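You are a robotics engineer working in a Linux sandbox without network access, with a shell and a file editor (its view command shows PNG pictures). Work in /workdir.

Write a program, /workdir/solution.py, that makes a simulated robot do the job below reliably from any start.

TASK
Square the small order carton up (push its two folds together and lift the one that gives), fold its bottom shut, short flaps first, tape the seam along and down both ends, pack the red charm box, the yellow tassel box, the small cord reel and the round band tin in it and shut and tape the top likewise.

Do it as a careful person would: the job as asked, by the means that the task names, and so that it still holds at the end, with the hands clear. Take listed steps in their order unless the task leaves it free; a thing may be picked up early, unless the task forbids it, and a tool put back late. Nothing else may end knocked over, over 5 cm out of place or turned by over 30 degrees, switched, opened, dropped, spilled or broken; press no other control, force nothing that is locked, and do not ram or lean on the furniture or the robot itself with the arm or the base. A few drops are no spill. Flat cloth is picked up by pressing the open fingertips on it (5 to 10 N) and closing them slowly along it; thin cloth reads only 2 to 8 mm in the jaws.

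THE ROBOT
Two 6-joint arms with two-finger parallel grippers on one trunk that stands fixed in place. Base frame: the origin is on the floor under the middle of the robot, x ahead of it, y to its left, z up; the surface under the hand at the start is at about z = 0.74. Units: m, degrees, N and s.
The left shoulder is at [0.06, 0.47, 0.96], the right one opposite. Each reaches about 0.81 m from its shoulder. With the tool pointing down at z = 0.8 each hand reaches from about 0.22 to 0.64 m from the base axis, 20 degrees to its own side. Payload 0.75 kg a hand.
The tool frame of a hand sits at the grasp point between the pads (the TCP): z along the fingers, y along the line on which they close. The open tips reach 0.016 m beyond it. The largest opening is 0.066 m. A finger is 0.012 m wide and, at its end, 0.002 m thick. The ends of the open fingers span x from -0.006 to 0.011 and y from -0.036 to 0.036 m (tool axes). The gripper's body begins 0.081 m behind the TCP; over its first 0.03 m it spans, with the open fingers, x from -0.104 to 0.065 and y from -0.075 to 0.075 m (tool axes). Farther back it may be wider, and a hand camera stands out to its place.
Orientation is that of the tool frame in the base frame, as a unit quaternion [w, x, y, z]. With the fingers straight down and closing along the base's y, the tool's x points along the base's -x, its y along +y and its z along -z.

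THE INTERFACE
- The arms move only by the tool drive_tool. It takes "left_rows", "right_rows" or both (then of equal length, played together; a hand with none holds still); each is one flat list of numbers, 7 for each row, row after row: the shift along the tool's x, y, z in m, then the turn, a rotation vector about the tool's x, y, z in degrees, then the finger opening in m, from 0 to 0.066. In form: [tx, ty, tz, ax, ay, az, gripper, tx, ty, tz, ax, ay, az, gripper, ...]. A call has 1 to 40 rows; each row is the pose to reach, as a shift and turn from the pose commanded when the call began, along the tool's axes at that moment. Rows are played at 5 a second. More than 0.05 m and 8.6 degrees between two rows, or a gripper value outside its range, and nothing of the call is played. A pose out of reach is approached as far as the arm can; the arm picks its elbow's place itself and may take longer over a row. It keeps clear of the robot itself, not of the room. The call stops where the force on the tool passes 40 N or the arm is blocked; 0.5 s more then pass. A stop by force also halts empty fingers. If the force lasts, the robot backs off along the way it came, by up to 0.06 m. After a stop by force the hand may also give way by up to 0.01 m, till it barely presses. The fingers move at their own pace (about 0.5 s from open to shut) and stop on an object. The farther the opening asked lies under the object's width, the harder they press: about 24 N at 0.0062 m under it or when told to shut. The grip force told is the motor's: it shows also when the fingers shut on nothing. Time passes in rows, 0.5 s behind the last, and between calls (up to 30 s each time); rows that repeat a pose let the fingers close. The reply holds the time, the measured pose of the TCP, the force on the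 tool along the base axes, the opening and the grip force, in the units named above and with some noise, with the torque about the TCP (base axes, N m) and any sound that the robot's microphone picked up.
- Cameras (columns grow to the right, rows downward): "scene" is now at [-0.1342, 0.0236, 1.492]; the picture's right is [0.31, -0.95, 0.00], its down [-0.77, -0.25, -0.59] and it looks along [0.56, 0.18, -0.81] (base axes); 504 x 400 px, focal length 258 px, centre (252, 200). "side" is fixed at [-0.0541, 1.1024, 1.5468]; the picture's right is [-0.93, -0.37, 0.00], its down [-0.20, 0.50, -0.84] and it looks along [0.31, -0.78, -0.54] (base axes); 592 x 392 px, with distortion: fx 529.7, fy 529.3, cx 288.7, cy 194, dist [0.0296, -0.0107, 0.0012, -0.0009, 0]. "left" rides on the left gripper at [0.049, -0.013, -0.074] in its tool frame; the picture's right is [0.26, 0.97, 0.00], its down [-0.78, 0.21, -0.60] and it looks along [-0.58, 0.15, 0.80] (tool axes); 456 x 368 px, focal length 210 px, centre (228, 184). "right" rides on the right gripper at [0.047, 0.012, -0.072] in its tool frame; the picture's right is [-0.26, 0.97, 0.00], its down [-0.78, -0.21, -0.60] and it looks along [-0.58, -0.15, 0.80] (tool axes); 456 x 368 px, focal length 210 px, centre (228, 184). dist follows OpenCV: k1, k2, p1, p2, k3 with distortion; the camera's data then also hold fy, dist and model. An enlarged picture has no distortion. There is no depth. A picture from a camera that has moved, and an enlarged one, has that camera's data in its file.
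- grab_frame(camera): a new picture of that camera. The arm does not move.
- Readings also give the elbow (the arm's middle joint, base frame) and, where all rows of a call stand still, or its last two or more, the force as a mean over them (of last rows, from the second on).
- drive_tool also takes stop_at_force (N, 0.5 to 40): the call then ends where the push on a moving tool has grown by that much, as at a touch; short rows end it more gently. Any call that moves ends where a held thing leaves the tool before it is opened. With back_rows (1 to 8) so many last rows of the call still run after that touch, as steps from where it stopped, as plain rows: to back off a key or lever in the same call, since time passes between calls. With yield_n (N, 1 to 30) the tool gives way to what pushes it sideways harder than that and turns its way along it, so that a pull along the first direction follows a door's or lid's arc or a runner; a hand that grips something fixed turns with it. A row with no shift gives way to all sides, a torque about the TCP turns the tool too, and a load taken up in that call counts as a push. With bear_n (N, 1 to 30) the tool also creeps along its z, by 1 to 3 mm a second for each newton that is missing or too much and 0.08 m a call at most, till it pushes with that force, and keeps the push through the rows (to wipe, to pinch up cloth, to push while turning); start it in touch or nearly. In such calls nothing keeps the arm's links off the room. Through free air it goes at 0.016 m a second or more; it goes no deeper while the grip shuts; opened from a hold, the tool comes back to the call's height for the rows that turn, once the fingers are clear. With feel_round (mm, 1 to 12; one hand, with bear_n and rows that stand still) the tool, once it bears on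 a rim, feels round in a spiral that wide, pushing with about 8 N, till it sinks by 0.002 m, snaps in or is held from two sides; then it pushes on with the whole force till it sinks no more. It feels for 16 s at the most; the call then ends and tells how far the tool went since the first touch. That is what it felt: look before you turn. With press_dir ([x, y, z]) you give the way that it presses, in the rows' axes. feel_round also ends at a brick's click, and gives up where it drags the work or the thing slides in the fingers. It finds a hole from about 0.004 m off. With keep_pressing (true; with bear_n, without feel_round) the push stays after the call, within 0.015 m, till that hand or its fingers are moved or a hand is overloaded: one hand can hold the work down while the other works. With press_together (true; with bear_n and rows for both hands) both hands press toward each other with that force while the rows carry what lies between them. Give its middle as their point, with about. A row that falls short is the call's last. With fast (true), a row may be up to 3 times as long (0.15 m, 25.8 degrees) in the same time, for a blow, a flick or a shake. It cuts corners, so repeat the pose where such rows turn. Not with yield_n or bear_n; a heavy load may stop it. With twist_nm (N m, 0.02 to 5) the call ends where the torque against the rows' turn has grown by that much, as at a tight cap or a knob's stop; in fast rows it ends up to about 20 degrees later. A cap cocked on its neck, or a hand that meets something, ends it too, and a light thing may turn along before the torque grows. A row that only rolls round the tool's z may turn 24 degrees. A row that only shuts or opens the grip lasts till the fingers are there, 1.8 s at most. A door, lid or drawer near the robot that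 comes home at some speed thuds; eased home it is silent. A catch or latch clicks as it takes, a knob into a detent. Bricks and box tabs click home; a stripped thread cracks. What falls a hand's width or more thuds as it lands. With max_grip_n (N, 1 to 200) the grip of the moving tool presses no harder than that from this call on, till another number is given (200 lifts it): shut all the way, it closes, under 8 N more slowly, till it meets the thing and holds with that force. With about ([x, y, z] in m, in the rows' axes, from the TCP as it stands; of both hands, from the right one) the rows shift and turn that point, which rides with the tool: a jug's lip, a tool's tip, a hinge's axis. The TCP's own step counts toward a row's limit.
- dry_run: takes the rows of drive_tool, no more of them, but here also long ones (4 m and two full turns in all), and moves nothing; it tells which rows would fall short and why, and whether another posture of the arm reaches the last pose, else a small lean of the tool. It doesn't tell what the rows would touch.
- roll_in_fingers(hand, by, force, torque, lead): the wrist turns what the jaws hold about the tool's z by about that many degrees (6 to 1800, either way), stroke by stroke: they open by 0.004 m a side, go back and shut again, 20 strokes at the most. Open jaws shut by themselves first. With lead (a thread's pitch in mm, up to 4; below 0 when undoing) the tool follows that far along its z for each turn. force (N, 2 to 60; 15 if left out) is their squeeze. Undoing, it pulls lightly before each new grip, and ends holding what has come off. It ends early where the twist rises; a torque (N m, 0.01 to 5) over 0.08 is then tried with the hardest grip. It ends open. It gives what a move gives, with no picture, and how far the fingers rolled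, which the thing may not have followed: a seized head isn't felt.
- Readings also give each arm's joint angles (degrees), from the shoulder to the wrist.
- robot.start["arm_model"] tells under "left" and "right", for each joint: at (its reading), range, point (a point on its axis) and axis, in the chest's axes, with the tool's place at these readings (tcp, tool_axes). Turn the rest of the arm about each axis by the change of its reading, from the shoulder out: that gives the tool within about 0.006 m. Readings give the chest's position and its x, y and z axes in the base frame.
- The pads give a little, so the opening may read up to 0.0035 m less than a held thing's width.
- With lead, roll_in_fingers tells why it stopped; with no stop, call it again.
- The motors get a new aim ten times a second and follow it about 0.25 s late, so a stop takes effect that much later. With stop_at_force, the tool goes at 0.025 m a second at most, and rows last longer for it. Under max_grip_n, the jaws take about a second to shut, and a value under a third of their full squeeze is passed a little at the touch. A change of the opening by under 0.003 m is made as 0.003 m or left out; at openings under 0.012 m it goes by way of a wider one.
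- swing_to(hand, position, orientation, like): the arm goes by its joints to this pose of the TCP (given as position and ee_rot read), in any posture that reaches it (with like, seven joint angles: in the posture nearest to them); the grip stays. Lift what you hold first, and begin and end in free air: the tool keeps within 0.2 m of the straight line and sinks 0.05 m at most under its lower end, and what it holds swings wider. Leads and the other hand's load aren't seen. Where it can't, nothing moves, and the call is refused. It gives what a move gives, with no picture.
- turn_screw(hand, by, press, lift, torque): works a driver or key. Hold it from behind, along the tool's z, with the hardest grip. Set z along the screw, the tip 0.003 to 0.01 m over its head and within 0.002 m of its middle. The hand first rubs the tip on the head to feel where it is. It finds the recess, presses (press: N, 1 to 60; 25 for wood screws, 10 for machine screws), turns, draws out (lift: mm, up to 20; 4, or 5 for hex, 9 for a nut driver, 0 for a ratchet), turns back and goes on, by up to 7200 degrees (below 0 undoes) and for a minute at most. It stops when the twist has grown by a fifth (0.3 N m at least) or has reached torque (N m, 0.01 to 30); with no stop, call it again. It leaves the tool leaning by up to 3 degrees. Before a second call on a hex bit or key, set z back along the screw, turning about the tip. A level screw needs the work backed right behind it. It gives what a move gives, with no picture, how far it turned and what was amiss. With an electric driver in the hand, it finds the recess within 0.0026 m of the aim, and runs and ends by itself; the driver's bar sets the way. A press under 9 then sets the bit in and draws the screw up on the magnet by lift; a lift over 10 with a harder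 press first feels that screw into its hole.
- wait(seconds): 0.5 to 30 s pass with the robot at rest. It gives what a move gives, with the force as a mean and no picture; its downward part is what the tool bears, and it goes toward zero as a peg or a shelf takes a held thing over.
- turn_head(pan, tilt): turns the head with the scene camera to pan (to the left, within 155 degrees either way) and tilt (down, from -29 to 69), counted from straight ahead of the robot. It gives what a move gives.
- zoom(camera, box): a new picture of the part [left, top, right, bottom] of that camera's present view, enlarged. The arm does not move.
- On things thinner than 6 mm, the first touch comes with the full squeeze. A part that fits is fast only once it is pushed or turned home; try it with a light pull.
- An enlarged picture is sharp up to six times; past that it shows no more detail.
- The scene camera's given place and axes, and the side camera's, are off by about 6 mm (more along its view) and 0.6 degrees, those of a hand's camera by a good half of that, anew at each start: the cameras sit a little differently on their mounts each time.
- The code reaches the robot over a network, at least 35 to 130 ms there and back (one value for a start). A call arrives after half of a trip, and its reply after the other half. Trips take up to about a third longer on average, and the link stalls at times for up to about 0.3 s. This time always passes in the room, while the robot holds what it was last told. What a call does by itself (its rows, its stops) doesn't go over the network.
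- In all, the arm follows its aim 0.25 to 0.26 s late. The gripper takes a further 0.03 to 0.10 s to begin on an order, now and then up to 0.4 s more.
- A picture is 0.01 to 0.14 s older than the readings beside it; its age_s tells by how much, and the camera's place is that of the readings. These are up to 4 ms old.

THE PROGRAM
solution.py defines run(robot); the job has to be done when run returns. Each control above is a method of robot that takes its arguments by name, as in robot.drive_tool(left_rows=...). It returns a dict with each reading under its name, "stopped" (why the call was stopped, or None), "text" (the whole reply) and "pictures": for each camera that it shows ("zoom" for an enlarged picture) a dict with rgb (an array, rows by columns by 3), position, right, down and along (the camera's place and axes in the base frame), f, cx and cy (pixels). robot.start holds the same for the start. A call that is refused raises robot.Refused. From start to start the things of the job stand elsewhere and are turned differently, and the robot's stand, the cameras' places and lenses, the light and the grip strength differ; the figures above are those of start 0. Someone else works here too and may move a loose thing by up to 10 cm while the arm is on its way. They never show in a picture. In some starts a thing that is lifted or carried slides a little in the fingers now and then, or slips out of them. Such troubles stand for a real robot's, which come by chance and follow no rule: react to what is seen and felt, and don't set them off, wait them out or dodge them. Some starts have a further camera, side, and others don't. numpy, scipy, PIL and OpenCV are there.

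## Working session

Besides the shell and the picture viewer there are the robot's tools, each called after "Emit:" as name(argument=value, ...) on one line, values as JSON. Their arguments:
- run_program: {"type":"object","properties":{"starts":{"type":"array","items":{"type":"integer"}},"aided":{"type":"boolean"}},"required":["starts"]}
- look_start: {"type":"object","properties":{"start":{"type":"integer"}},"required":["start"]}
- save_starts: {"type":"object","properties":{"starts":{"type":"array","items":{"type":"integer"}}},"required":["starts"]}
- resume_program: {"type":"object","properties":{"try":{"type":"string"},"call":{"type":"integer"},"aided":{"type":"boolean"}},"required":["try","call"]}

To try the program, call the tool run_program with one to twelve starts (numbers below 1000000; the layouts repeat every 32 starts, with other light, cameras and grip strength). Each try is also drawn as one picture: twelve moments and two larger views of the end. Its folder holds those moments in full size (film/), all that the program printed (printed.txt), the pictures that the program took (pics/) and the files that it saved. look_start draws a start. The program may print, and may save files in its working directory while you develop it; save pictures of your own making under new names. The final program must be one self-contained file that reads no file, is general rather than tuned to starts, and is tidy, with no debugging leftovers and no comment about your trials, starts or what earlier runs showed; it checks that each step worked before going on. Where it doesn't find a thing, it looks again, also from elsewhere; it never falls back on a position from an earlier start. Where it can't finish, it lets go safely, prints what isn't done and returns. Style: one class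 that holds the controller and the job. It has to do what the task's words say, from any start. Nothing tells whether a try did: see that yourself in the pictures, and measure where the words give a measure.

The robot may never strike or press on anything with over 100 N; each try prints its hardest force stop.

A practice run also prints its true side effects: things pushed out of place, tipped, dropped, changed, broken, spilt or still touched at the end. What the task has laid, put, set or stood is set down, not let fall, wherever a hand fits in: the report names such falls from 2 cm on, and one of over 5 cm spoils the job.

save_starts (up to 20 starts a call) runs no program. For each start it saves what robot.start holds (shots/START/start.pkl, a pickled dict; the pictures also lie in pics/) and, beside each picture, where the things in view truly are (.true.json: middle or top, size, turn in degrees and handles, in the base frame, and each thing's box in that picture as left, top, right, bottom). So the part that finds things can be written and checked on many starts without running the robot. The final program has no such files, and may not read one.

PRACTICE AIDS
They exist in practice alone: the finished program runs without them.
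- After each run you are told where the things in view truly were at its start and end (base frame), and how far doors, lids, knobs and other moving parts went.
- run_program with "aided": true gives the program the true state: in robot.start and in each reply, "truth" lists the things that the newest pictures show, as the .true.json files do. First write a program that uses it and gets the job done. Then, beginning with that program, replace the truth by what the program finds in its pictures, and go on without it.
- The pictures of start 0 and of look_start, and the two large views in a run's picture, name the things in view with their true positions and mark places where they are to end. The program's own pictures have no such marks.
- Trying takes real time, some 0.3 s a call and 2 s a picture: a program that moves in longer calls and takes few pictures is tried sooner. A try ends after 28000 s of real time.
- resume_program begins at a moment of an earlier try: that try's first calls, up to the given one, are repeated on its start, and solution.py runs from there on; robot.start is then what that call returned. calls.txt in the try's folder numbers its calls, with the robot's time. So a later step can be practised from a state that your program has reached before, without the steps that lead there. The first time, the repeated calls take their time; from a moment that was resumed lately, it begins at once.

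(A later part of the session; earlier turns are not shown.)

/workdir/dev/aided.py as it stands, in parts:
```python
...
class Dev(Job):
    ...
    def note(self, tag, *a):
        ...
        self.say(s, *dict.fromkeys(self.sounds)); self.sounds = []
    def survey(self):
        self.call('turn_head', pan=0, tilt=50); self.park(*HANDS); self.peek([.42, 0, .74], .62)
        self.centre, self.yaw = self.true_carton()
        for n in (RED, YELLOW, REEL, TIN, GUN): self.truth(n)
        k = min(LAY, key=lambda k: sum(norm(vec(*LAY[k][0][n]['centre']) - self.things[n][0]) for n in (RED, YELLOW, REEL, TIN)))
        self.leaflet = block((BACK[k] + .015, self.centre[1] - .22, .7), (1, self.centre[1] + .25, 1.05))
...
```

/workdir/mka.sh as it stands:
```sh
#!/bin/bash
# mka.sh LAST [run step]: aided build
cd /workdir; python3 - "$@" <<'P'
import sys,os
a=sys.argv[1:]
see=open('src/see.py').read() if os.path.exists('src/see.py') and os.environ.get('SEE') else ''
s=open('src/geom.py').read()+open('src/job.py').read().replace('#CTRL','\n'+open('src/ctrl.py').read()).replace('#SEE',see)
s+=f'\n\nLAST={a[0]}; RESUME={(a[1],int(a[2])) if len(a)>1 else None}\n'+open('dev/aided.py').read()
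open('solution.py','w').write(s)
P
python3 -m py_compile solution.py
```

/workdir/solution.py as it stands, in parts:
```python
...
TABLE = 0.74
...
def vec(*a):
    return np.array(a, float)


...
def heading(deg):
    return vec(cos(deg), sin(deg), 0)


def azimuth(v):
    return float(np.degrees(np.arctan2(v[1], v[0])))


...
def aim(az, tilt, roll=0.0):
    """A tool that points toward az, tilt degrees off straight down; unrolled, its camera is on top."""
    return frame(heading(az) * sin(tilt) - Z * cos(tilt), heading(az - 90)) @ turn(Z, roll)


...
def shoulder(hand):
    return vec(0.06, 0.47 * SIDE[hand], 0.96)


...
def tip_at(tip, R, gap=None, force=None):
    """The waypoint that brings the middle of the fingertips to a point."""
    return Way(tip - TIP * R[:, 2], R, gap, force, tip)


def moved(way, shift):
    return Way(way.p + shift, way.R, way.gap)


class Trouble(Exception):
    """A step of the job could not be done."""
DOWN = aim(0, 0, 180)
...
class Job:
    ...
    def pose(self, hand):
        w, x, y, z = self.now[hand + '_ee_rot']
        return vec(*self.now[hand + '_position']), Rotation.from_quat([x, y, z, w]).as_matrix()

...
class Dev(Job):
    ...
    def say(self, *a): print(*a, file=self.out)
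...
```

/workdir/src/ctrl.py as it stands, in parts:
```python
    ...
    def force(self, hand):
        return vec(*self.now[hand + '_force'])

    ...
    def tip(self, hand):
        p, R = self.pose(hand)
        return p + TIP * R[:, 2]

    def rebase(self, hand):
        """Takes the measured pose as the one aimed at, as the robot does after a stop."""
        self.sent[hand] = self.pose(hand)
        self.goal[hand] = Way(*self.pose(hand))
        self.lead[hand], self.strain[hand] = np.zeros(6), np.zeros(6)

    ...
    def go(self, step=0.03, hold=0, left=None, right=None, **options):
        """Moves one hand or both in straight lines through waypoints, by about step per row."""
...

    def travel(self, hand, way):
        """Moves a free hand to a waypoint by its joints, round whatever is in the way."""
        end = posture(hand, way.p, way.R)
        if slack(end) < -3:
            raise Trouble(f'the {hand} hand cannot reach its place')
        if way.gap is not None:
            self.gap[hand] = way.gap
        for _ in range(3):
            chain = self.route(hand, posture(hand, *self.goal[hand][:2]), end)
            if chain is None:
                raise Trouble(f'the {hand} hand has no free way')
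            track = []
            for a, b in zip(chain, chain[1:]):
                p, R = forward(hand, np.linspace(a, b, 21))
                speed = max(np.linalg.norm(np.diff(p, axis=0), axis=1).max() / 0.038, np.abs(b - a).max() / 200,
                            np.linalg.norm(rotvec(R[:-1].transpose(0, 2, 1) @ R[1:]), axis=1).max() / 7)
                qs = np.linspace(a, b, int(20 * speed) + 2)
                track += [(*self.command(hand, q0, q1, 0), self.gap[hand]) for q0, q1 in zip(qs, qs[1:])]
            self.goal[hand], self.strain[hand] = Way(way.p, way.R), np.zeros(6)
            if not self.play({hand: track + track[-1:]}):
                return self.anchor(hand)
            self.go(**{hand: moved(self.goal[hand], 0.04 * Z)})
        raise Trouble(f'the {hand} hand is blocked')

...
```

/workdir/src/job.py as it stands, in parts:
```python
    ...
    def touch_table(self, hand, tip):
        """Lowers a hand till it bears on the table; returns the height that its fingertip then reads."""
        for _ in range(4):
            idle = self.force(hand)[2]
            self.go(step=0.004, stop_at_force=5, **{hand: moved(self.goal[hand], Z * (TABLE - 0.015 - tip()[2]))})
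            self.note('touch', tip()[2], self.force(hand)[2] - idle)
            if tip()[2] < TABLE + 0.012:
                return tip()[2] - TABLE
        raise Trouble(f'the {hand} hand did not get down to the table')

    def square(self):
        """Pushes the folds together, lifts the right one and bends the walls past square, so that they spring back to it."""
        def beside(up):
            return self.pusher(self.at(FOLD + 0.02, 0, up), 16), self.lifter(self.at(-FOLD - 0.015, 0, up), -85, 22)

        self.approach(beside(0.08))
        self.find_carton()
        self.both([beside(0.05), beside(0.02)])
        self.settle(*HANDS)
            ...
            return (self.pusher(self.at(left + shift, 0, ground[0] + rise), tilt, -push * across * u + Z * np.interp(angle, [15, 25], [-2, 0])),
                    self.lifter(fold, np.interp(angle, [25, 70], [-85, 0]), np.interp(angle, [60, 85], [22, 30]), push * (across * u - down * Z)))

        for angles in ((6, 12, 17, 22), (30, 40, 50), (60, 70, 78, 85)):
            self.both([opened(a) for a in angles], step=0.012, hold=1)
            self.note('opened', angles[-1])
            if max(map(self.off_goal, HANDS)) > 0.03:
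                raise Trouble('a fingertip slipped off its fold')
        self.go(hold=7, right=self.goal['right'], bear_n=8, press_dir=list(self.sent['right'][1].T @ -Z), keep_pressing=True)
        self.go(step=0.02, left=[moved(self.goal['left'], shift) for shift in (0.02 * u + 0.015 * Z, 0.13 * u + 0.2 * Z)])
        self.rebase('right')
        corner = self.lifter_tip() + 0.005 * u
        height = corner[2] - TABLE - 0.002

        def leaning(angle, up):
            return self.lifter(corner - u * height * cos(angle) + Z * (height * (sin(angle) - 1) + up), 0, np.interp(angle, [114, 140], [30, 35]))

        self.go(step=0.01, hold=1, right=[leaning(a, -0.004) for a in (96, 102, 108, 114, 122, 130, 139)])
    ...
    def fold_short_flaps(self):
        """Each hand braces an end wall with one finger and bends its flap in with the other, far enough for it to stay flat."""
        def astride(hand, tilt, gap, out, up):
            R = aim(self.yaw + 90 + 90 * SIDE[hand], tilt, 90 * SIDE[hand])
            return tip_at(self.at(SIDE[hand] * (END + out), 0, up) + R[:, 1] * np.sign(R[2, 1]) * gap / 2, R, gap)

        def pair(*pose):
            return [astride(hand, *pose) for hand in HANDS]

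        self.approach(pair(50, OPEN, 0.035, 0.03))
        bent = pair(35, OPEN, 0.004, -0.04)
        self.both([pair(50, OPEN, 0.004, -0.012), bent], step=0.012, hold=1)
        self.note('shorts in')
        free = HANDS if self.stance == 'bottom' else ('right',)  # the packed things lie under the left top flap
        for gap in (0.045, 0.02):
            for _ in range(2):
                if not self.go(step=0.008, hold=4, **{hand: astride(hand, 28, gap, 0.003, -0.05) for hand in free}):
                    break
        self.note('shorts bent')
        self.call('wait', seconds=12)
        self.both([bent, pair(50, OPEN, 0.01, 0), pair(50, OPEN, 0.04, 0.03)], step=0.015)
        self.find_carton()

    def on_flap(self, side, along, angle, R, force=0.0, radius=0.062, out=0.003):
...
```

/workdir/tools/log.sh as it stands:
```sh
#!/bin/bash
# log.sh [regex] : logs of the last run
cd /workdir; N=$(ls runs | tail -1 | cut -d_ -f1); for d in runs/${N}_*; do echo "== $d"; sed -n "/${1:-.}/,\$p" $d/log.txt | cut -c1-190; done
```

Emit:
run_program(starts=[0,24], aided=true)

```text
start 0: the program ran to its end; ended at 133 s after 80 calls; force stops 0; side effects: none; picture: runs/050_start0/film.png
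truly, at the start (base frame, m): small order carton middle [0.432, 0.135, 0.742], turned -90.0 degrees; red charm box middle [0.384, 0.394, 0.758], turned -149.0 degrees; small order carton inside top [0.387, 0.135, 0.828], turned -90.0 degrees; yellow tassel box middle [0.562, 0.394, 0.756], turned 148.0 degrees; small cord reel middle [0.285, -0.196, 0.759], turned 19.0 degrees; round band tin middle [0.524, -0.213, 0.755], turned 101.0 degrees; small order carton left bottom flap middle [0.342, 0.17, 0.749], turned to 0.0 degrees (shut 90.0, open 0.0); small order carton left wall middle [0.432, 0.17, 0.749], turned to 2.0 degrees (shut 90.0, open 0.0); small order carton front bottom flap middle [0.338, 0.135, 0.742], turned to 0.0 degrees (shut 90.0, open 0.0); small order carton back bottom flap middle [0.338, -0.035, 0.752], turned to 0.0 degrees (shut 90.0, open 0.0); small order carton left top flap middle [0.522, 0.17, 0.749], turned to 0.0 degrees (shut 90.0, open 0.0); small order carton back wall middle [0.432, -0.035, 0.752], turned to 178.0 degrees (shut 90.0, open 0.0); small order carton front top flap middle [0.526, 0.135, 0.742], turned to 0.0 degrees (shut 90.0, open 0.0); small order carton back top flap middle [0.526, -0.035, 0.752], turned to 0.0 degrees (shut 90.0, open 0.0)
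truly, at the end (base frame, m): small order carton middle [0.332, 0.027, 0.876], turned -52.0 degrees; red charm box middle [0.384, 0.394, 0.758], turned -149.0 degrees; small order carton inside top [0.4, 0.08, 0.921], turned -52.0 degrees; yellow tassel box middle [0.562, 0.394, 0.756], turned 148.0 degrees; small cord reel middle [0.284, -0.469, 0.759], turned -3.0 degrees; round band tin middle [0.582, -0.199, 0.755], turned 116.0 degrees; small order carton left bottom flap middle [0.344, 0.132, 0.966], turned to 1.4 degrees (shut 90.0, open 0.0); small order carton right wall middle [0.492, -0.06, 0.876], turned to 57.3 degrees (shut 90.0, open 0.0); small order carton right bottom flap middle [0.492, -0.059, 0.966], turned to 1.4 degrees (shut 90.0, open 0.0); small order carton left wall middle [0.344, 0.133, 0.876], turned to 57.3 degrees (shut 90.0, open 0.0); small order carton right top flap middle [0.492, -0.06, 0.787], turned to 0.0 degrees (shut 90.0, open 0.0); small order carton front bottom flap middle [0.332, 0.027, 0.97], turned to 0.8 degrees (shut 90.0, open 0.0); small order carton back wall middle [0.504, 0.045, 0.876], turned to 122.7 degrees (shut 90.0, open 0.0); small order carton back bottom flap middle [0.504, 0.045, 0.97], turned to 0.0 degrees (shut 90.0, open 0.0); small order carton left top flap middle [0.344, 0.133, 0.787], turned to -0.0 degrees (shut 90.0, open 0.0); small order carton back top flap middle [0.504, 0.045, 0.783], turned to 0.3 degrees (shut 90.0, open 0.0)
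truly, parts that move: small order carton left bottom flap turns from 90 (shut) to 0 (open) degrees: 0 at the start, 0 to 1.8 on the way, 1.4 at the end; small order carton left wall turns from 90 (shut) to 0 (open) degrees: 2 at the start, 2 to 135 on the way, 57.3 at the end; small order carton front bottom flap turns from 90 (shut) to 0 (open) degrees: 0 at the start, 0 to 1.2 on the way, 0.8 at the end; small order carton back bottom flap turns from 90 (shut) to 0 (open) degrees: 0 at the start, 0 to 0 on the way, 0 at the end; small order carton left top flap turns from 90 (shut) to 0 (open) degrees: 0 at the start, 0 to 0 on the way, -0 at the end; small order carton back wall turns from 90 (shut) to 0 (open) degrees: 178 at the start, 45 to 178 on the way, 122.7 at the end; small order carton front top flap turns from 90 (shut) to 0 (open) degrees: 0 at the start, 0 to 0.3 on the way, 0.2 at the end; small order carton back top flap turns from 90 (shut) to 0 (open) degrees: 0 at the start, 0 to 0.3 on the way, 0.3 at the end

start 24: the program ran to its end; ended at 62 s after 48 calls; force stops 0; side effects: order carton right is still touched; order carton back is still touched; order carton left is still touched; picture: runs/050_start24/film.png
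truly, at the start (base frame, m): small order carton middle [0.482, -0.065, 0.742], turned -90.0 degrees; red charm box middle [0.353, 0.168, 0.758], turned 125.0 degrees; small order carton inside top [0.437, -0.065, 0.828], turned -90.0 degrees; yellow tassel box middle [0.481, 0.173, 0.756], turned 112.0 degrees; small cord reel middle [0.327, -0.412, 0.759], turned -28.0 degrees; round band tin middle [0.586, -0.407, 0.755], turned 59.0 degrees; small order carton left bottom flap middle [0.392, -0.03, 0.749], turned to 0.0 degrees (shut 90.0, open 0.0); small order carton front bottom flap middle [0.388, -0.065, 0.742], turned to 0.0 degrees (shut 90.0, open 0.0); small order carton left wall middle [0.482, -0.03, 0.749], turned to 2.0 degrees (shut 90.0, open 0.0); small order carton left top flap middle [0.572, -0.03, 0.749], turned to 0.0 degrees (shut 90.0, open 0.0); small order carton back bottom flap middle [0.388, -0.235, 0.752], turned to 0.0 degrees (shut 90.0, open 0.0); small order carton back wall middle [0.482, -0.235, 0.752], turned to 178.0 degrees (shut 90.0, open 0.0); small order carton front top flap middle [0.576, -0.065, 0.742], turned to 0.0 degrees (shut 90.0, open 0.0); small order carton back top flap middle [0.576, -0.235, 0.752], turned to 0.0 degrees (shut 90.0, open 0.0); red tape gun middle [0.511, -0.538, 0.769], turned 5.0 degrees
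truly, at the end (base frame, m): small order carton middle [0.474, -0.028, 0.742], turned -90.0 degrees; red charm box middle [0.352, 0.251, 0.758], turned 124.0 degrees; small order carton inside top [0.429, -0.028, 0.828], turned -90.0 degrees; yellow tassel box middle [0.521, 0.191, 0.756], turned 112.0 degrees; small cord reel middle [0.327, -0.412, 0.759], turned -28.0 degrees; round band tin middle [0.586, -0.407, 0.755], turned 59.0 degrees; small order carton left wall middle [0.474, 0.007, 0.749], turned to 2.0 degrees (shut 90.0, open 0.0); small order carton left bottom flap middle [0.384, 0.007, 0.748], turned to 0.3 degrees (shut 90.0, open 0.0); small order carton front bottom flap middle [0.38, -0.028, 0.742], turned to 0.0 degrees (shut 90.0, open 0.0); small order carton left top flap middle [0.563, 0.008, 0.748], turned to 0.1 degrees (shut 90.0, open 0.0); small order carton back wall middle [0.474, -0.198, 0.752], turned to 178.0 degrees (shut 90.0, open 0.0); small order carton front top flap middle [0.567, -0.028, 0.742], turned to 0.0 degrees (shut 90.0, open 0.0); small order carton back top flap middle [0.568, -0.197, 0.752], turned to 0.0 degrees (shut 90.0, open 0.0); small order carton right bottom flap middle [0.384, -0.233, 0.745], turned to -0.0 degrees (shut 90.0, open 0.0); small order carton back bottom flap middle [0.38, -0.198, 0.752], turned to 0.1 degrees (shut 90.0, open 0.0); red tape gun middle [0.511, -0.538, 0.769], turned 5.0 degrees
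truly, parts that move: small order carton left bottom flap turns from 90 (shut) to 0 (open) degrees: 0 at the start, 0 to 0.3 on the way, 0.3 at the end; small order carton front bottom flap turns from 90 (shut) to 0 (open) degrees: 0 at the start, 0 to 0 on the way, 0 at the end; small order carton left wall turns from 90 (shut) to 0 (open) degrees: 2 at the start, 2 to 2 on the way, 2 at the end; small order carton left top flap turns from 90 (shut) to 0 (open) degrees: 0 at the start, 0 to 0.1 on the way, 0.1 at the end; small order carton back bottom flap turns from 90 (shut) to 0 (open) degrees: 0 at the start, 0 to 0.1 on the way, 0.1 at the end; small order carton back wall turns from 90 (shut) to 0 (open) degrees: 178 at the start, 178 to 178 on the way, 178 at the end; small order carton front top flap turns from 90 (shut) to 0 (open) degrees: 0 at the start, 0 to 0 on the way, 0 at the end; small order carton back top flap turns from 90 (shut) to 0 (open) degrees: 0 at the start, 0 to 0 on the way, 0 at the end
```

```bash
cd /workdir && tools/log.sh '## 2'
```

```text
== runs/050_start0
## 2 square the carton @37
[40]   carton wall2
   STOP 44 stopped in row 7 (left hand): the force on the tool changed by as much as was asked; the commanded pose now li
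[45|67] touch 0.744 3.2: L e(0,0,0) F(-0,1,4) g50 R e(-2,-1,-3) F(0,0,1) g66 | wall2
   STOP 46 stopped in row 7 (right hand): the force on the tool changed by as much as was asked; the commanded pose now l
[47|69] touch 0.742 3.6: L e(-0,-0,0) F(-0,0,-0) g50 R e(0,0,0) F(1,-1,4) g66 | wall2
[49|71] folds 0.212 -0.2 [0.004,0.002]: L e(-0,1,-0) F(-3,25,8) g50 R e(-9,6,-0) F(-10,-28,17) g66 | wall2
[51|74] opened 22: L e(-0,-0,-1) F(1,15,-1) g50 R e(-2,-1,-5) F(-1,-14,2) g66 | wall23
[53|76] opened 50: L e(-1,2,-2) F(-2,7,0) g50 R e(-6,5,-1) F(0,-4,1) g66 | wall54
[55|79] opened 85: L e(5,5,3) F(0,9,10) g50 R e(-2,-0,-2) F(-1,-3,1) g66 | wall84
[59|89] leaning : L e(-2,1,-1) F(1,-0,-1) g50 R e(-2,1,3) F(-6,-10,18) g66 | wall135
[62]   carton wall80 d(5,8) yaw89 z742 t0
## 3 stand the carton up @62
[69|115] clamped : L e(-3,2,-1) F(-2,12,2) g60 R e(0,-3,0) F(-2,-12,0) g0 | wall88 d(2,6) yaw90 z742 t0
[71|118] carried : L e(-3,2,-4) F(-1,11,-2) g60 R e(2,-3,-0) F(0,-11,-3) g0 | wall86 d(3,8) yaw89 z869 t1
[73|123] carried : L e(-13,-11,0) F(3,-0,-3) g60 R e(-22,22,5) F(-2,-3,0) g0 | wall58 d(-5,-109) yaw127 z876 t90
[75|125] carried : L e(-11,-10,3) F(-2,3,2) g60 R e(-21,21,4) F(0,0,2) g0 | wall57 d(-5,-108) yaw128 z876 t90
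[78]   carton wall57 L1 R1 N1 F0 d(51,23) yaw128 z876 t90
## 4 fold the short bottom flaps @78
FAILED Trouble('the right hand cannot reach its place') ['fold_short_flaps:553', 'approach:404', 'travel:318']
[80|133] end : L e(-4,0,2) F(0,-1,-2) g66 R e(-2,0,-1) F(1,1,-2) g0 | wall57 L1 R1 N1 F0 d(0,0) yaw128 z876 t90
== runs/050_start24
## 2 square the carton @35
[38]   carton wall2
   STOP 42 stopped in row 6 (left hand): the force on the tool changed by as much as was asked; the commanded pose now li
[43|58] touch 0.745 4.6: L e(0,0,0) F(2,-1,5) g50 R e(-1,-0,-2) F(-2,-1,0) g66 | wall2
   STOP 44 stopped in row 8 (right hand): the force on the tool changed by as much as was asked; the commanded pose now l
[45|60] touch 0.741 6.6: L e(0,0,0) F(-1,1,2) g50 R e(0,0,0) F(-1,1,7) g66 | wall2
[47|62] folds 0.154 -0.169 [0.005,0.001]: L e(-42,-56,11) F(-1,3,4) g50 R e(-10,36,0) F(-3,-6,3) g66 | wall2
FAILED Trouble('the fingertips missed the folds') ['square:449']
[48|62] end : L e(-42,-56,11) F(-1,3,4) g50 R e(-10,36,0) F(-3,-6,3) g66 | wall2
```

```bash
cd /workdir && ls runs/050_start0/film runs/050_start0/pics | tr '\n' ' ' | cut -c1-900; cat tools/mont.py
```

```text
runs/050_start0/film: 00_0s.png 01_7s.png 02_20s.png 03_33s.png 04_44s.png 05_58s.png 06_64s.png 07_76s.png 08_89s.png 09_108s.png 10_123s.png 11_133s.png  runs/050_start0/pics: 000_left.json 000_left.png 000_right.json 000_right.png 000_scene.json 000_scene.png 000_side.json 000_side.png 005_scene.json 005_scene.png 006_zoom.json 006_zoom.png 007_zoom.json 007_zoom.png 010_zoom.json 010_zoom.png 013_zoom.json 013_zoom.png 017_zoom.json 017_zoom.png 018_zoom.json 018_zoom.png 026_zoom.json 026_zoom.png 028_zoom.json 028_zoom.png 034_zoom.json 034_zoom.png 038_zoom.json 038_zoom.png 039_zoom.json 039_zoom.png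 049_zoom.json 049_zoom.png 055_zoom.json 055_zoom.png 058_zoom.json 058_zoom.png 060_zoom.json 060_zoom.png 062_zoom.json 062_zoom.png 065_zoom.json 065_zoom.png 067_zoom.json 067_zoom.png 073_zoom.json 073_zoom.png 077_zoom.json 077_zoom.png 086_zoom.json 086_zoom.png 088_zoom.json 
import sys,pickle,numpy as np
from PIL import Image,ImageDraw
def mont(ims,cols,out,scale=1.0,labels=None):
    ims=[Image.fromarray(i) if isinstance(i,np.ndarray) else i for i in ims]
    ims=[i.resize((int(i.width*scale),int(i.height*scale)),Image.LANCZOS) for i in ims]
    w=max(i.width for i in ims);h=max(i.height for i in ims)
    rows=(len(ims)+cols-1)//cols
    M=Image.new('RGB',(w*cols,h*rows))
    for k,i in enumerate(ims):
        M.paste(i,((k%cols)*w,(k//cols)*h))
        if labels: ImageDraw.Draw(M).text(((k%cols)*w+3,(k//cols)*h+3),str(labels[k]),fill=(255,255,0))
    M.save(out)
if __name__=='__main__':
    out=sys.argv[1];cols=int(sys.argv[2]);sc=float(sys.argv[3])
    mont([Image.open(f).convert('RGB') for f in sys.argv[4:]],cols,out,sc,[f.split('/')[-1] for f in sys.argv[4:]])
```

```bash
cd /workdir/runs/050_start0 && python3 ../../tools/mont.py ../../view/a.png 3 0.7 pics/077_zoom.png pics/086_zoom.png film/10_123s.png && ls pics | tail -12 | tr '\n' ' '
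```

```text
086_zoom.json 086_zoom.png 088_zoom.json 088_zoom.png 091_zoom.json 091_zoom.png 093_zoom.json 093_zoom.png 096_zoom.json 096_zoom.png 099_zoom.json 099_zoom.png 
```

View /workdir/view/a.png

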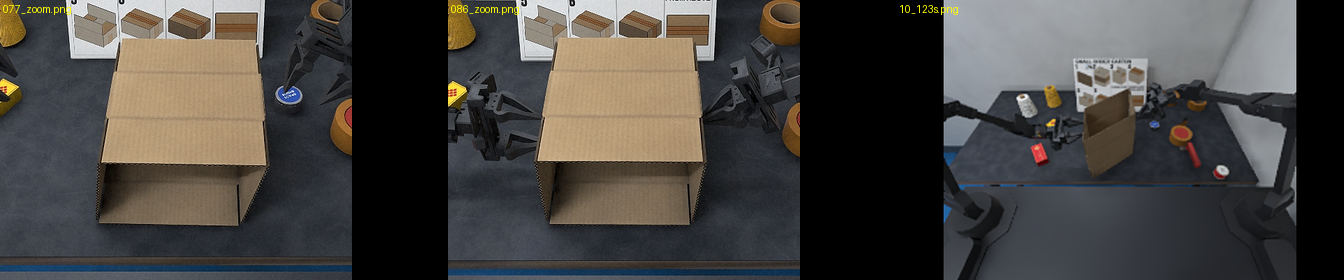

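```bash
cd /workdir && python3 - <<'P'
s=open('src/job.py').read()
a=s.index("        for _ in range(4):\n            idle"); b=s.index("    def square")
s=s[:a]+'''        for _ in range(2):
            self.press(hand, -Z, 4, rows=11)
            self.note('touch', tip()[2])
            if tip()[2] < TABLE + 0.012:
                return tip()[2] - TABLE
        raise Trouble(f'the {hand} hand did not get down to the table')

'''+s[b:]
s=s.replace("""        self.go(hold=7, right=self.goal['right'], bear_n=8, press_dir=list(self.sent['right'][1].T @ -Z), keep_pressing=True)
""","""        self.press('right', -Z, 8, keep_pressing=True)
""")
open('src/job.py','w').write(s)
s=open('src/ctrl.py').read()
s=s.replace('''    def travel(self''','''    def press(self, hand, direction, force, rows=7, **options):
        """Creeps along a direction till the hand bears on something with this force."""
        self.go(hold=rows, bear_n=force, press_dir=list(self.sent[hand][1].T @ direction), **{hand: self.goal[hand]}, **options)
        self.rebase(hand)

    def travel(self''')
open('src/ctrl.py','w').write(s)
s=open('dev/aided.py').read()
s=s.replace("    def survey(self):","""    fine = False
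    def both(self, ways, **kw):
        if not self.fine or len(ways) < 2: return super().both(ways, **kw)
        for w in ways: super().both([w], **kw); self.note('.')
    def survey(self):""")
open('dev/aided.py','w').write(s)
P
./mka.sh 4 050_start0 3; echo "Dev.fine=True" >> solution.py
```

```text
(no output)
```

Emit:
resume_program(try="050_start0", call=62, aided=true)

```text
start 0: the program ran to its end; ended at 142 s after 54 calls; force stops 0; side effects: none; picture: runs/051_start0/film.png
truly, at the start (base frame, m): small order carton middle [0.432, 0.135, 0.742], turned -90.0 degrees; red charm box middle [0.384, 0.394, 0.758], turned -149.0 degrees; small order carton inside top [0.387, 0.135, 0.828], turned -90.0 degrees; yellow tassel box middle [0.562, 0.394, 0.756], turned 148.0 degrees; small cord reel middle [0.285, -0.196, 0.759], turned 19.0 degrees; round band tin middle [0.524, -0.213, 0.755], turned 101.0 degrees; small order carton left bottom flap middle [0.342, 0.17, 0.749], turned to 0.0 degrees (shut 90.0, open 0.0); small order carton left wall middle [0.432, 0.17, 0.749], turned to 2.0 degrees (shut 90.0, open 0.0); small order carton front bottom flap middle [0.338, 0.135, 0.742], turned to 0.0 degrees (shut 90.0, open 0.0); small order carton back bottom flap middle [0.338, -0.035, 0.752], turned to 0.0 degrees (shut 90.0, open 0.0); small order carton left top flap middle [0.522, 0.17, 0.749], turned to 0.0 degrees (shut 90.0, open 0.0); small order carton back wall middle [0.432, -0.035, 0.752], turned to 178.0 degrees (shut 90.0, open 0.0); small order carton front top flap middle [0.526, 0.135, 0.742], turned to 0.0 degrees (shut 90.0, open 0.0); small order carton back top flap middle [0.526, -0.035,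 0.752], turned to 0.0 degrees (shut 90.0, open 0.0)
truly, at the end (base frame, m): small order carton middle [0.353, 0.027, 0.876], turned -53.0 degrees; red charm box middle [0.384, 0.394, 0.758], turned -149.0 degrees; small order carton inside top [0.422, 0.079, 0.921], turned -53.0 degrees; yellow tassel box middle [0.562, 0.394, 0.756], turned 148.0 degrees; small cord reel middle [0.284, -0.469, 0.759], turned -3.0 degrees; round band tin middle [0.582, -0.199, 0.755], turned 116.0 degrees; small order carton left wall middle [0.367, 0.135, 0.876], turned to 59.0 degrees (shut 90.0, open 0.0); small order carton left bottom flap middle [0.367, 0.134, 0.966], turned to 1.4 degrees (shut 90.0, open 0.0); small order carton right wall middle [0.512, -0.06, 0.876], turned to 59.0 degrees (shut 90.0, open 0.0); small order carton right bottom flap middle [0.512, -0.059, 0.966], turned to 1.0 degrees (shut 90.0, open 0.0); small order carton left top flap middle [0.367, 0.135, 0.787], turned to -0.1 degrees (shut 90.0, open 0.0); small order carton right top flap middle [0.512, -0.06, 0.787], turned to 0.1 degrees (shut 90.0, open 0.0); small order carton front bottom flap middle [0.354, 0.027, 0.97], turned to 0.8 degrees (shut 90.0, open 0.0); small order carton back wall middle [0.525, 0.048, 0.876], turned to 121.0 degrees (shut 90.0, open 0.0); small order carton back bottom flap middle [0.525, 0.048, 0.97], turned to 0.0 degrees (shut 90.0, open 0.0); small order carton front top flap middle [0.354, 0.027, 0.783], turned to 0.9 degrees (shut 90.0, open 0.0)
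truly, parts that move: small order carton left bottom flap turns from 90 (shut) to 0 (open) degrees: 0 at the start, 0 to 2.4 on the way, 1.4 at the end; small order carton left wall turns from 90 (shut) to 0 (open) degrees: 2 at the start, 2 to 135 on the way, 59 at the end; small order carton front bottom flap turns from 90 (shut) to 0 (open) degrees: 0 at the start, 0 to 1.2 on the way, 0.8 at the end; small order carton back bottom flap turns from 90 (shut) to 0 (open) degrees: 0 at the start, 0 to 0 on the way, 0 at the end; small order carton left top flap turns from 90 (shut) to 0 (open) degrees: 0 at the start, -0.1 to 0 on the way, -0.1 at the end; small order carton back wall turns from 90 (shut) to 0 (open) degrees: 178 at the start, 45 to 178 on the way, 121 at the end; small order carton front top flap turns from 90 (shut) to 0 (open) degrees: 0 at the start, 0 to 0.9 on the way, 0.9 at the end; small order carton back top flap turns from 90 (shut) to 0 (open) degrees: 0 at the start, 0 to 0 on the way, 0 at the end
```

```bash
cd /workdir && tools/log.sh | head -22; ./mka.sh 3 050_start24 2
```

```text
== runs/051_start0
## 3 stand the carton up @62
[69|116] clamped : L e(-2,1,1) F(-4,12,4) g60 R e(1,-3,0) F(-2,-13,1) g0 | wall88 d(1,6) yaw89 z742 t1
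[71|117] . : L e(-5,2,-5) F(2,10,-3) g60 R e(1,-3,-3) F(-0,-11,-2) g0 | wall86 d(3,5) yaw90 z759 t1
[73|118] . : L e(-4,2,-5) F(2,10,-4) g60 R e(1,-3,-2) F(1,-11,-2) g0 | wall86 d(2,5) yaw90 z781 t1
[75|119] . : L e(-4,2,-5) F(2,10,-3) g60 R e(2,-3,-2) F(0,-10,-2) g0 | wall86 d(2,5) yaw90 z802 t1
[77|120] . : L e(-4,1,-5) F(2,10,-3) g60 R e(0,-4,-1) F(1,-9,-3) g0 | wall86 d(2,5) yaw90 z824 t1
[79|121] . : L e(-5,1,-4) F(2,10,-3) g60 R e(1,-3,-1) F(1,-11,-2) g0 | wall86 d(2,5) yaw90 z846 t1
[81|122] . : L e(-5,2,-4) F(1,11,-2) g60 R e(2,-3,-2) F(2,-11,-1) g0 | wall86 d(3,6) yaw90 z868 t1
[82|122] carried : L e(-5,2,-4) F(1,11,-2) g60 R e(2,-3,-2) F(2,-11,-1) g0 | wall86 d(3,6) yaw90 z868 t1
[84|124] . : L e(-2,4,-4) F(1,9,-2) g60 R e(-1,-1,0) F(-1,-12,0) g0 | wall85 d(5,-25) yaw92 z865 t16
[86|125] . : L e(-12,-7,-5) F(1,3,-3) g60 R e(-5,6,2) F(-1,-5,-1) g0 | wall63 d(3,-66) yaw110 z900 t54
[88|126] . : L e(-14,-12,-1) F(2,-1,-0) g60 R e(-21,21,4) F(-2,-1,-0) g0 | wall60 d(1,-82) yaw124 z882 t89
[90|128] . : L e(-14,-11,-1) F(2,1,-1) g60 R e(-22,22,4) F(-2,-1,1) g0 | wall59 d(2,-84) yaw125 z879 t89
[92|129] . : L e(-12,-10,-0) F(1,-0,-1) g60 R e(-23,22,4) F(-2,-0,0) g0 | wall58 d(-1,-86) yaw127 z877 t90
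[94|131] . : L e(-13,-9,0) F(1,-1,-1) g60 R e(-24,23,4) F(-2,-1,0) g0 | wall59 d(-2,-87) yaw127 z876 t90
[95|131] carried : L e(-13,-9,0) F(1,-1,-1) g60 R e(-24,23,4) F(-2,-1,0) g0 | wall59 d(-2,-87) yaw127 z876 t90
[97|132] . : L e(-14,-9,-1) F(0,1,1) g60 R e(-23,23,4) F(-1,-0,0) g0 | wall59 d(-2,-87) yaw127 z876 t90
[99|133] . : L e(-15,-9,-1) F(-2,2,1) g60 R e(-23,23,3) F(-0,-1,2) g0 | wall59 d(-2,-87) yaw127 z876 t90
[101|134] . : L e(-13,-10,1) F(-2,1,2) g60 R e(-23,23,4) F(0,-1,0) g0 | wall59 d(-3,-87) yaw127 z876 t90
[103|135] . : L e(-12,-11,2) F(-2,1,1) g60 R e(-23,23,4) F(-0,0,1) g0 | wall59 d(-4,-87) yaw127 z876 t90
[105|136] . : L e(-11,-11,3) F(-2,2,2) g60 R e(-22,22,4) F(0,-0,1) g0 | wall59 d(-5,-87) yaw127 z876 t90
```

Emit:
resume_program(try="050_start24", call=35, aided=true)

```text
start 24: the program ran to its end; ended at 96 s after 25 calls; force stops 0; side effects: none; picture: runs/052_start24/film.png
truly, at the start (base frame, m): small order carton middle [0.482, -0.065, 0.742], turned -90.0 degrees; red charm box middle [0.353, 0.168, 0.758], turned 125.0 degrees; small order carton inside top [0.437, -0.065, 0.828], turned -90.0 degrees; yellow tassel box middle [0.481, 0.173, 0.756], turned 112.0 degrees; small cord reel middle [0.327, -0.412, 0.759], turned -28.0 degrees; round band tin middle [0.586, -0.407, 0.755], turned 59.0 degrees; small order carton left bottom flap middle [0.392, -0.03, 0.749], turned to 0.0 degrees (shut 90.0, open 0.0); small order carton front bottom flap middle [0.388, -0.065, 0.742], turned to 0.0 degrees (shut 90.0, open 0.0); small order carton left wall middle [0.482, -0.03, 0.749], turned to 2.0 degrees (shut 90.0, open 0.0); small order carton left top flap middle [0.572, -0.03, 0.749],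 turned to 0.0 degrees (shut 90.0, open 0.0); small order carton back bottom flap middle [0.388, -0.235, 0.752], turned to 0.0 degrees (shut 90.0, open 0.0); small order carton back wall middle [0.482, -0.235, 0.752], turned to 178.0 degrees (shut 90.0, open 0.0); small order carton front top flap middle [0.576, -0.065, 0.742], turned to 0.0 degrees (shut 90.0, open 0.0); small order carton back top flap middle [0.576, -0.235, 0.752], turned to 0.0 degrees (shut 90.0, open 0.0); red tape gun middle [0.511, -0.538, 0.769], turned 5.0 degrees
truly, at the end (base frame, m): small order carton middle [0.495, -0.054, 0.742], turned -91.0 degrees; red charm box middle [0.352, 0.251, 0.758], turned 124.0 degrees; small order carton inside top [0.451, -0.053, 0.828], turned -91.0 degrees; yellow tassel box middle [0.521, 0.191, 0.756], turned 112.0 degrees; small cord reel middle [0.327, -0.412, 0.759], turned -28.0 degrees; round band tin middle [0.586, -0.407, 0.755], turned 59.0 degrees; small order carton right wall middle [0.493, -0.193, 0.827], turned to 78.0 degrees (shut 90.0, open 0.0); small order carton right bottom flap middle [0.403, -0.192, 0.826], turned to -0.0 degrees (shut 90.0, open 0.0); small order carton right top flap middle [0.583, -0.195, 0.826], turned to -0.0 degrees (shut 90.0, open 0.0); small order carton back wall middle [0.495, -0.089, 0.912], turned to 102.0 degrees (shut 90.0, open 0.0); small order carton left wall middle [0.497, 0.05, 0.827], turned to 78.0 degrees (shut 90.0, open 0.0); small order carton back bottom flap middle [0.401, -0.087, 0.912], turned to 0.0 degrees (shut 90.0, open 0.0); small order carton left bottom flap middle [0.407, 0.052, 0.827], turned to -0.0 degrees (shut 90.0, open 0.0); small order carton back top flap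 middle [0.588, -0.091, 0.912], turned to 0.0 degrees (shut 90.0, open 0.0); small order carton left top flap middle [0.587, 0.049, 0.827], turned to -0.0 degrees (shut 90.0, open 0.0); small order carton front bottom flap middle [0.401, -0.052, 0.743], turned to 1.2 degrees (shut 90.0, open 0.0)
truly, parts that move: small order carton left bottom flap turns from 90 (shut) to 0 (open) degrees: 0 at the start, 0 to 0 on the way, -0 at the end; small order carton front bottom flap turns from 90 (shut) to 0 (open) degrees: 0 at the start, 0 to 1.2 on the way, 1.2 at the end; small order carton left wall turns from 90 (shut) to 0 (open) degrees: 2 at the start, 2 to 135 on the way, 78 at the end; small order carton left top flap turns from 90 (shut) to 0 (open) degrees: 0 at the start, 0 to 0 on the way, -0 at the end; small order carton back bottom flap turns from 90 (shut) to 0 (open) degrees: 0 at the start, 0 to 0 on the way, 0 at the end; small order carton back wall turns from 90 (shut) to 0 (open) degrees: 178 at the start, 45 to 178 on the way, 102 at the end; small order carton front top flap turns from 90 (shut) to 0 (open) degrees: 0 at the start, 0 to 0.2 on the way, 0.2 at the end; small order carton back top flap turns from 90 (shut) to 0 (open) degrees: 0 at the start, 0 to 0 on the way, 0 at the end
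```

```bash
cd /workdir && tools/log.sh
```

```text
== runs/052_start24
## 2 square the carton @35
[38]   carton wall2
[43|59] touch 0.745: L e(0,0,0) F(-2,3,4) g51 R e(-2,0,-2) F(-0,-0,1) g66 | wall2
[45|62] touch 0.741: L e(0,0,0) F(-2,2,3) g50 R e(0,0,0) F(-2,-0,7) g66 | wall2
[47|64] folds 0.202 -0.211 [0.005,0.001]: L e(-6,-9,1) F(-9,28,12) g49 R e(-1,-5,-0) F(-10,-22,16) g66 | wall2
[49|66] opened 22: L e(0,-3,-1) F(-3,18,5) g49 R e(-1,-3,-3) F(1,-15,1) g66 | wall24
[51|69] opened 50: L e(1,-3,-1) F(5,4,4) g50 R e(-1,1,-0) F(-2,-6,4) g66 | wall52
[53|72] opened 85: L e(2,-1,1) F(1,4,6) g50 R e(-1,1,-3) F(-2,-4,2) g66 | wall88
[57|81] leaning : L e(-1,-1,-5) F(1,-1,-2) g50 R e(3,-3,5) F(-7,-10,19) g65 | wall135
[60]   carton wall78 d(4,13) yaw89 z742 t0
```

```bash
cd /workdir && cat > dev/p5.py <<'P'
def run(robot):
    j = Dev(robot); j.survey()
    j.travel('left', tip_at(vec(.43, .19, .80), DOWN, 0.0)); j.go(left=tip_at(vec(.43, .19, .765), DOWN, 0.0)); j.press('left', -Z, 15, keep_pressing=True)
    P = vec(.43, -.08, .755); t = heading(azimuth(P - shoulder('right')) + 90)
    for az, tilt, roll in [(46,0,180),(46,10,90),(46,20,90),(46,30,90),(46,45,90),(46,10,180),(46,20,180),(46,30,180),(46,45,180),(20,20,0),(20,32,0),(20,45,0),(115,30,90),(115,30,180)]:
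        R = aim(az, tilt, roll)
        try: j.travel('right', tip_at(P + .05 * Z, R, 0.0))
        except Trouble as e: j.say(az, tilt, roll, e); continue
        j.go(right=tip_at(P + .008 * Z, R, 0.0)); j.press('right', -Z, 8)
        out = []; p0 = j.pose('right')[0]; g = j.goal['right']
        for d in (.03, -.03):
            j.go(step=.006, hold=3, right=moved(j.goal['right'], t * d), bear_n=8, press_dir=list(j.sent['right'][1].T @ -Z))
            F = j.force('right'); out.append('Ft %.1f Fz %.1f moved %.0f' % (F @ t, F[2], 1000 * (j.pose('right')[0] - p0) @ t)); j.rebase('right'); p0 = j.pose('right')[0]
        j.say(az, tilt, roll, *out, sep=' | ') if 0 else j.say(az, tilt, roll, ' | '.join(out))
        j.go(right=moved(j.goal['right'], .05 * Z))
P
./mka.sh 0; cat dev/p5.py >> solution.py
```

```text
(no output)
```

Emit:
run_program(starts=[0], aided=true)

```text
start 0: the program ran to its end; ended at 166 s after 84 calls; force stops 0; side effects: order carton left is still touched; picture: runs/053_start0/film.png
truly, at the start (base frame, m): small order carton middle [0.432, 0.135, 0.742], turned -90.0 degrees; red charm box middle [0.384, 0.394, 0.758], turned -149.0 degrees; small order carton inside top [0.387, 0.135, 0.828], turned -90.0 degrees; yellow tassel box middle [0.562, 0.394, 0.756], turned 148.0 degrees; small cord reel middle [0.285, -0.196, 0.759], turned 19.0 degrees; round band tin middle [0.524, -0.213, 0.755], turned 101.0 degrees; small order carton left bottom flap middle [0.342, 0.17, 0.749], turned to 0.0 degrees (shut 90.0, open 0.0); small order carton left wall middle [0.432, 0.17, 0.749], turned to 2.0 degrees (shut 90.0, open 0.0); small order carton front bottom flap middle [0.338, 0.135, 0.742], turned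 to 0.0 degrees (shut 90.0, open 0.0); small order carton back bottom flap middle [0.338, -0.035, 0.752], turned to 0.0 degrees (shut 90.0, open 0.0); small order carton left top flap middle [0.522, 0.17, 0.749], turned to 0.0 degrees (shut 90.0, open 0.0); small order carton back wall middle [0.432, -0.035, 0.752], turned to 178.0 degrees (shut 90.0, open 0.0); small order carton front top flap middle [0.526, 0.135, 0.742], turned to 0.0 degrees (shut 90.0, open 0.0); small order carton back top flap middle [0.526, -0.035, 0.752], turned to 0.0 degrees (shut 90.0, open 0.0)
truly, at the end (base frame, m): small order carton middle [0.437, 0.133, 0.742], turned -90.0 degrees; red charm box middle [0.384, 0.394, 0.758], turned -149.0 degrees; small order carton inside top [0.392, 0.134, 0.828], turned -90.0 degrees; yellow tassel box middle [0.562, 0.394, 0.756], turned 148.0 degrees; small cord reel middle [0.285, -0.196, 0.759], turned 19.0 degrees; round band tin middle [0.524, -0.213, 0.755], turned 101.0 degrees; small order carton left wall middle [0.437, 0.169, 0.749], turned to 2.0 degrees (shut 90.0, open 0.0); small order carton back wall middle [0.436, -0.036, 0.752], turned to 178.0 degrees (shut 90.0, open 0.0); small order carton left bottom flap middle [0.347, 0.169, 0.748], turned to 0.0 degrees (shut 90.0, open 0.0); small order carton left top flap middle [0.527, 0.168, 0.749], turned to 0.0 degrees (shut 90.0, open 0.0); small order carton front bottom flap middle [0.343, 0.134, 0.742], turned to 0.0 degrees (shut 90.0, open 0.0); small order carton front top flap middle [0.531, 0.133, 0.742], turned to 0.0 degrees (shut 90.0, open 0.0); small order carton back bottom flap middle [0.342, -0.036, 0.752], turned to 0.0 degrees (shut 90.0, open 0.0); small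 order carton back top flap middle [0.53, -0.037, 0.752], turned to 0.0 degrees (shut 90.0, open 0.0); red tape gun middle [0.461, -0.338, 0.769], turned 5.0 degrees; carton leaflet middle [0.816, 0.05, 0.873], turned -90.0 degrees
truly, parts that move: small order carton left bottom flap turns from 90 (shut) to 0 (open) degrees: 0 at the start, 0 to 0 on the way, 0 at the end; small order carton left wall turns from 90 (shut) to 0 (open) degrees: 2 at the start, 2 to 2 on the way, 2 at the end; small order carton front bottom flap turns from 90 (shut) to 0 (open) degrees: 0 at the start, 0 to 0 on the way, 0 at the end; small order carton back bottom flap turns from 90 (shut) to 0 (open) degrees: 0 at the start, 0 to 0 on the way, 0 at the end; small order carton left top flap turns from 90 (shut) to 0 (open) degrees: 0 at the start, 0 to 0 on the way, 0 at the end; small order carton back wall turns from 90 (shut) to 0 (open) degrees: 178 at the start, 178 to 178 on the way, 178 at the end; small order carton front top flap turns from 90 (shut) to 0 (open) degrees: 0 at the start, 0 to 0 on the way, 0 at the end; small order carton back top flap turns from 90 (shut) to 0 (open) degrees: 0 at the start, 0 to 0 on the way, 0 at the end
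```

```bash
cd /workdir && tools/log.sh
```

```text
== runs/053_start0
46 0 180 Ft -6.5 Fz 9.6 moved 0 | Ft -0.3 Fz 9.6 moved -0
46 10 90 Ft -4.6 Fz 8.5 moved 6 | Ft 1.2 Fz 7.7 moved 0
46 20 90 Ft -4.6 Fz 9.0 moved 8 | Ft 1.1 Fz 9.9 moved -1
46 30 90 Ft -4.3 Fz 7.7 moved 11 | Ft 1.8 Fz 8.7 moved -1
46 45 90 the right hand cannot reach its place
46 10 180 Ft -5.0 Fz 8.9 moved 9 | Ft 0.9 Fz 8.9 moved -0
46 20 180 Ft -5.0 Fz 10.0 moved 10 | Ft 2.6 Fz 9.1 moved -0
46 30 180 Ft -3.9 Fz 7.9 moved 10 | Ft 1.9 Fz 8.8 moved 0
46 45 180 the right hand cannot reach its place
20 20 0 Ft -4.6 Fz 7.0 moved 13 | Ft 2.1 Fz 8.2 moved -1
20 32 0 Ft -4.5 Fz 9.5 moved 12 | Ft 1.1 Fz 8.1 moved -1
20 45 0 Ft -0.9 Fz 8.8 moved 29 | Ft 0.7 Fz 9.1 moved -28
115 30 90 Ft -4.6 Fz 6.7 moved 13 | Ft 3.0 Fz 7.6 moved 3
115 30 180 Ft -5.1 Fz 6.9 moved 12 | Ft 3.2 Fz 8.9 moved 3
```

```bash
cd /workdir/runs/051_start0 && ls pics | grep png | tr '\n' ' ' | cut -c1-500; F=($(ls pics/*zoom.png)); python3 ../../tools/mont.py ../../view/a.png 3 0.9 ${F[7]} ${F[8]} ${F[9]}
```

```text
078_zoom.png 087_zoom.png 089_zoom.png 091_zoom.png 093_zoom.png 095_zoom.png 097_zoom.png 100_zoom.png 101_zoom.png 103_zoom.png 105_zoom.png 107_zoom.png 109_zoom.png 112_zoom.png 114_zoom.png 115_zoom.png 117_zoom.png 119_zoom.png 121_zoom.png 123_zoom.png 125_zoom.png 128_zoom.png 129_zoom.png 132_zoom.png 134_zoom.png 136_zoom.png 137_zoom.png 
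```

View /workdir/view/a.png

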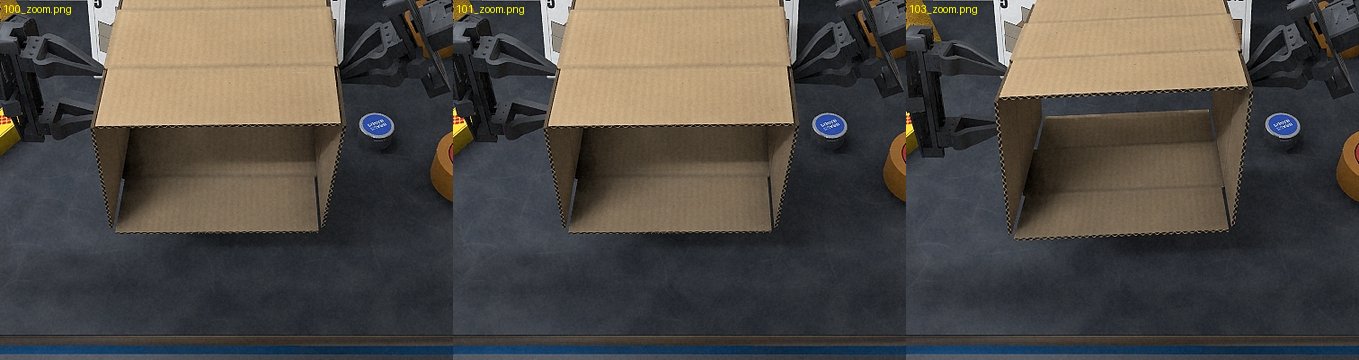

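```bash
cd /workdir && sed -i 's/for az, tilt, roll in \[.*\]:/for az, tilt, roll in [(100,33,90),(100,37,90),(100,41,90),(100,45,90),(100,55,90),(100,65,90),(100,35,180),(100,40,180),(100,45,180),(100,55,180),(0,36,0),(0,40,0),(0,44,0)]:/; s/for d in (.03, -.03)/for d in (.035,)/; s/vec(.43, -.08, .755)/vec(.45, -.10, .755)/' dev/p5.py && ./mka.sh 0; cat dev/p5.py >> solution.py
```

```text
(no output)
```

Emit:
run_program(starts=[0], aided=true)

```text
start 0: the program ran to its end; ended at 126 s after 70 calls; force stops 0; side effects: order carton left is still touched; picture: runs/054_start0/film.png
truly, at the start (base frame, m): small order carton middle [0.432, 0.135, 0.742], turned -90.0 degrees; red charm box middle [0.384, 0.394, 0.758], turned -149.0 degrees; small order carton inside top [0.387, 0.135, 0.828], turned -90.0 degrees; yellow tassel box middle [0.562, 0.394, 0.756], turned 148.0 degrees; small cord reel middle [0.285, -0.196, 0.759], turned 19.0 degrees; round band tin middle [0.524, -0.213, 0.755], turned 101.0 degrees; small order carton left bottom flap middle [0.342, 0.17, 0.749], turned to 0.0 degrees (shut 90.0, open 0.0); small order carton left wall middle [0.432, 0.17, 0.749], turned to 2.0 degrees (shut 90.0, open 0.0); small order carton front bottom flap middle [0.338, 0.135, 0.742], turned to 0.0 degrees (shut 90.0, open 0.0); small order carton back bottom flap middle [0.338, -0.035, 0.752], turned to 0.0 degrees (shut 90.0, open 0.0); small order carton left top flap middle [0.522, 0.17, 0.749], turned to 0.0 degrees (shut 90.0, open 0.0); small order carton back wall middle [0.432, -0.035, 0.752], turned to 178.0 degrees (shut 90.0, open 0.0); small order carton front top flap middle [0.526, 0.135, 0.742],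 turned to 0.0 degrees (shut 90.0, open 0.0); small order carton back top flap middle [0.526, -0.035, 0.752], turned to 0.0 degrees (shut 90.0, open 0.0)
truly, at the end (base frame, m): small order carton middle [0.436, 0.133, 0.742], turned -90.0 degrees; red charm box middle [0.384, 0.394, 0.758], turned -149.0 degrees; small order carton inside top [0.391, 0.134, 0.828], turned -90.0 degrees; yellow tassel box middle [0.562, 0.394, 0.756], turned 148.0 degrees; small cord reel middle [0.285, -0.196, 0.759], turned 19.0 degrees; round band tin middle [0.527, -0.213, 0.755], turned 101.0 degrees; small order carton left wall middle [0.436, 0.168, 0.749], turned to 2.0 degrees (shut 90.0, open 0.0); small order carton back wall middle [0.435, -0.037, 0.752], turned to 178.0 degrees (shut 90.0, open 0.0); small order carton left bottom flap middle [0.346, 0.169, 0.749], turned to 0.0 degrees (shut 90.0, open 0.0); small order carton left top flap middle [0.526, 0.168, 0.749], turned to 0.0 degrees (shut 90.0, open 0.0); small order carton back bottom flap middle [0.341, -0.036, 0.752], turned to 0.0 degrees (shut 90.0, open 0.0); small order carton front bottom flap middle [0.342, 0.134, 0.742], turned to 0.0 degrees (shut 90.0, open 0.0); small order carton front top flap middle [0.529, 0.133, 0.742], turned to 0.0 degrees (shut 90.0, open 0.0); small order carton back top flap middle [0.528, -0.037, 0.752], turned to 0.0 degrees (shut 90.0, open 0.0); red tape gun middle [0.461, -0.338, 0.769], turned 5.0 degrees; carton leaflet middle [0.816, 0.05, 0.873], turned -90.0 degrees
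truly, parts that move: small order carton left bottom flap turns from 90 (shut) to 0 (open) degrees: 0 at the start, 0 to 0 on the way, 0 at the end; small order carton left wall turns from 90 (shut) to 0 (open) degrees: 2 at the start, 2 to 2 on the way, 2 at the end; small order carton front bottom flap turns from 90 (shut) to 0 (open) degrees: 0 at the start, 0 to 0 on the way, 0 at the end; small order carton back bottom flap turns from 90 (shut) to 0 (open) degrees: 0 at the start, 0 to 0 on the way, 0 at the end; small order carton left top flap turns from 90 (shut) to 0 (open) degrees: 0 at the start, 0 to 0 on the way, 0 at the end; small order carton back wall turns from 90 (shut) to 0 (open) degrees: 178 at the start, 178 to 178 on the way, 178 at the end; small order carton front top flap turns from 90 (shut) to 0 (open) degrees: 0 at the start, 0 to 0 on the way, 0 at the end; small order carton back top flap turns from 90 (shut) to 0 (open) degrees: 0 at the start, 0 to 0 on the way, 0 at the end
```

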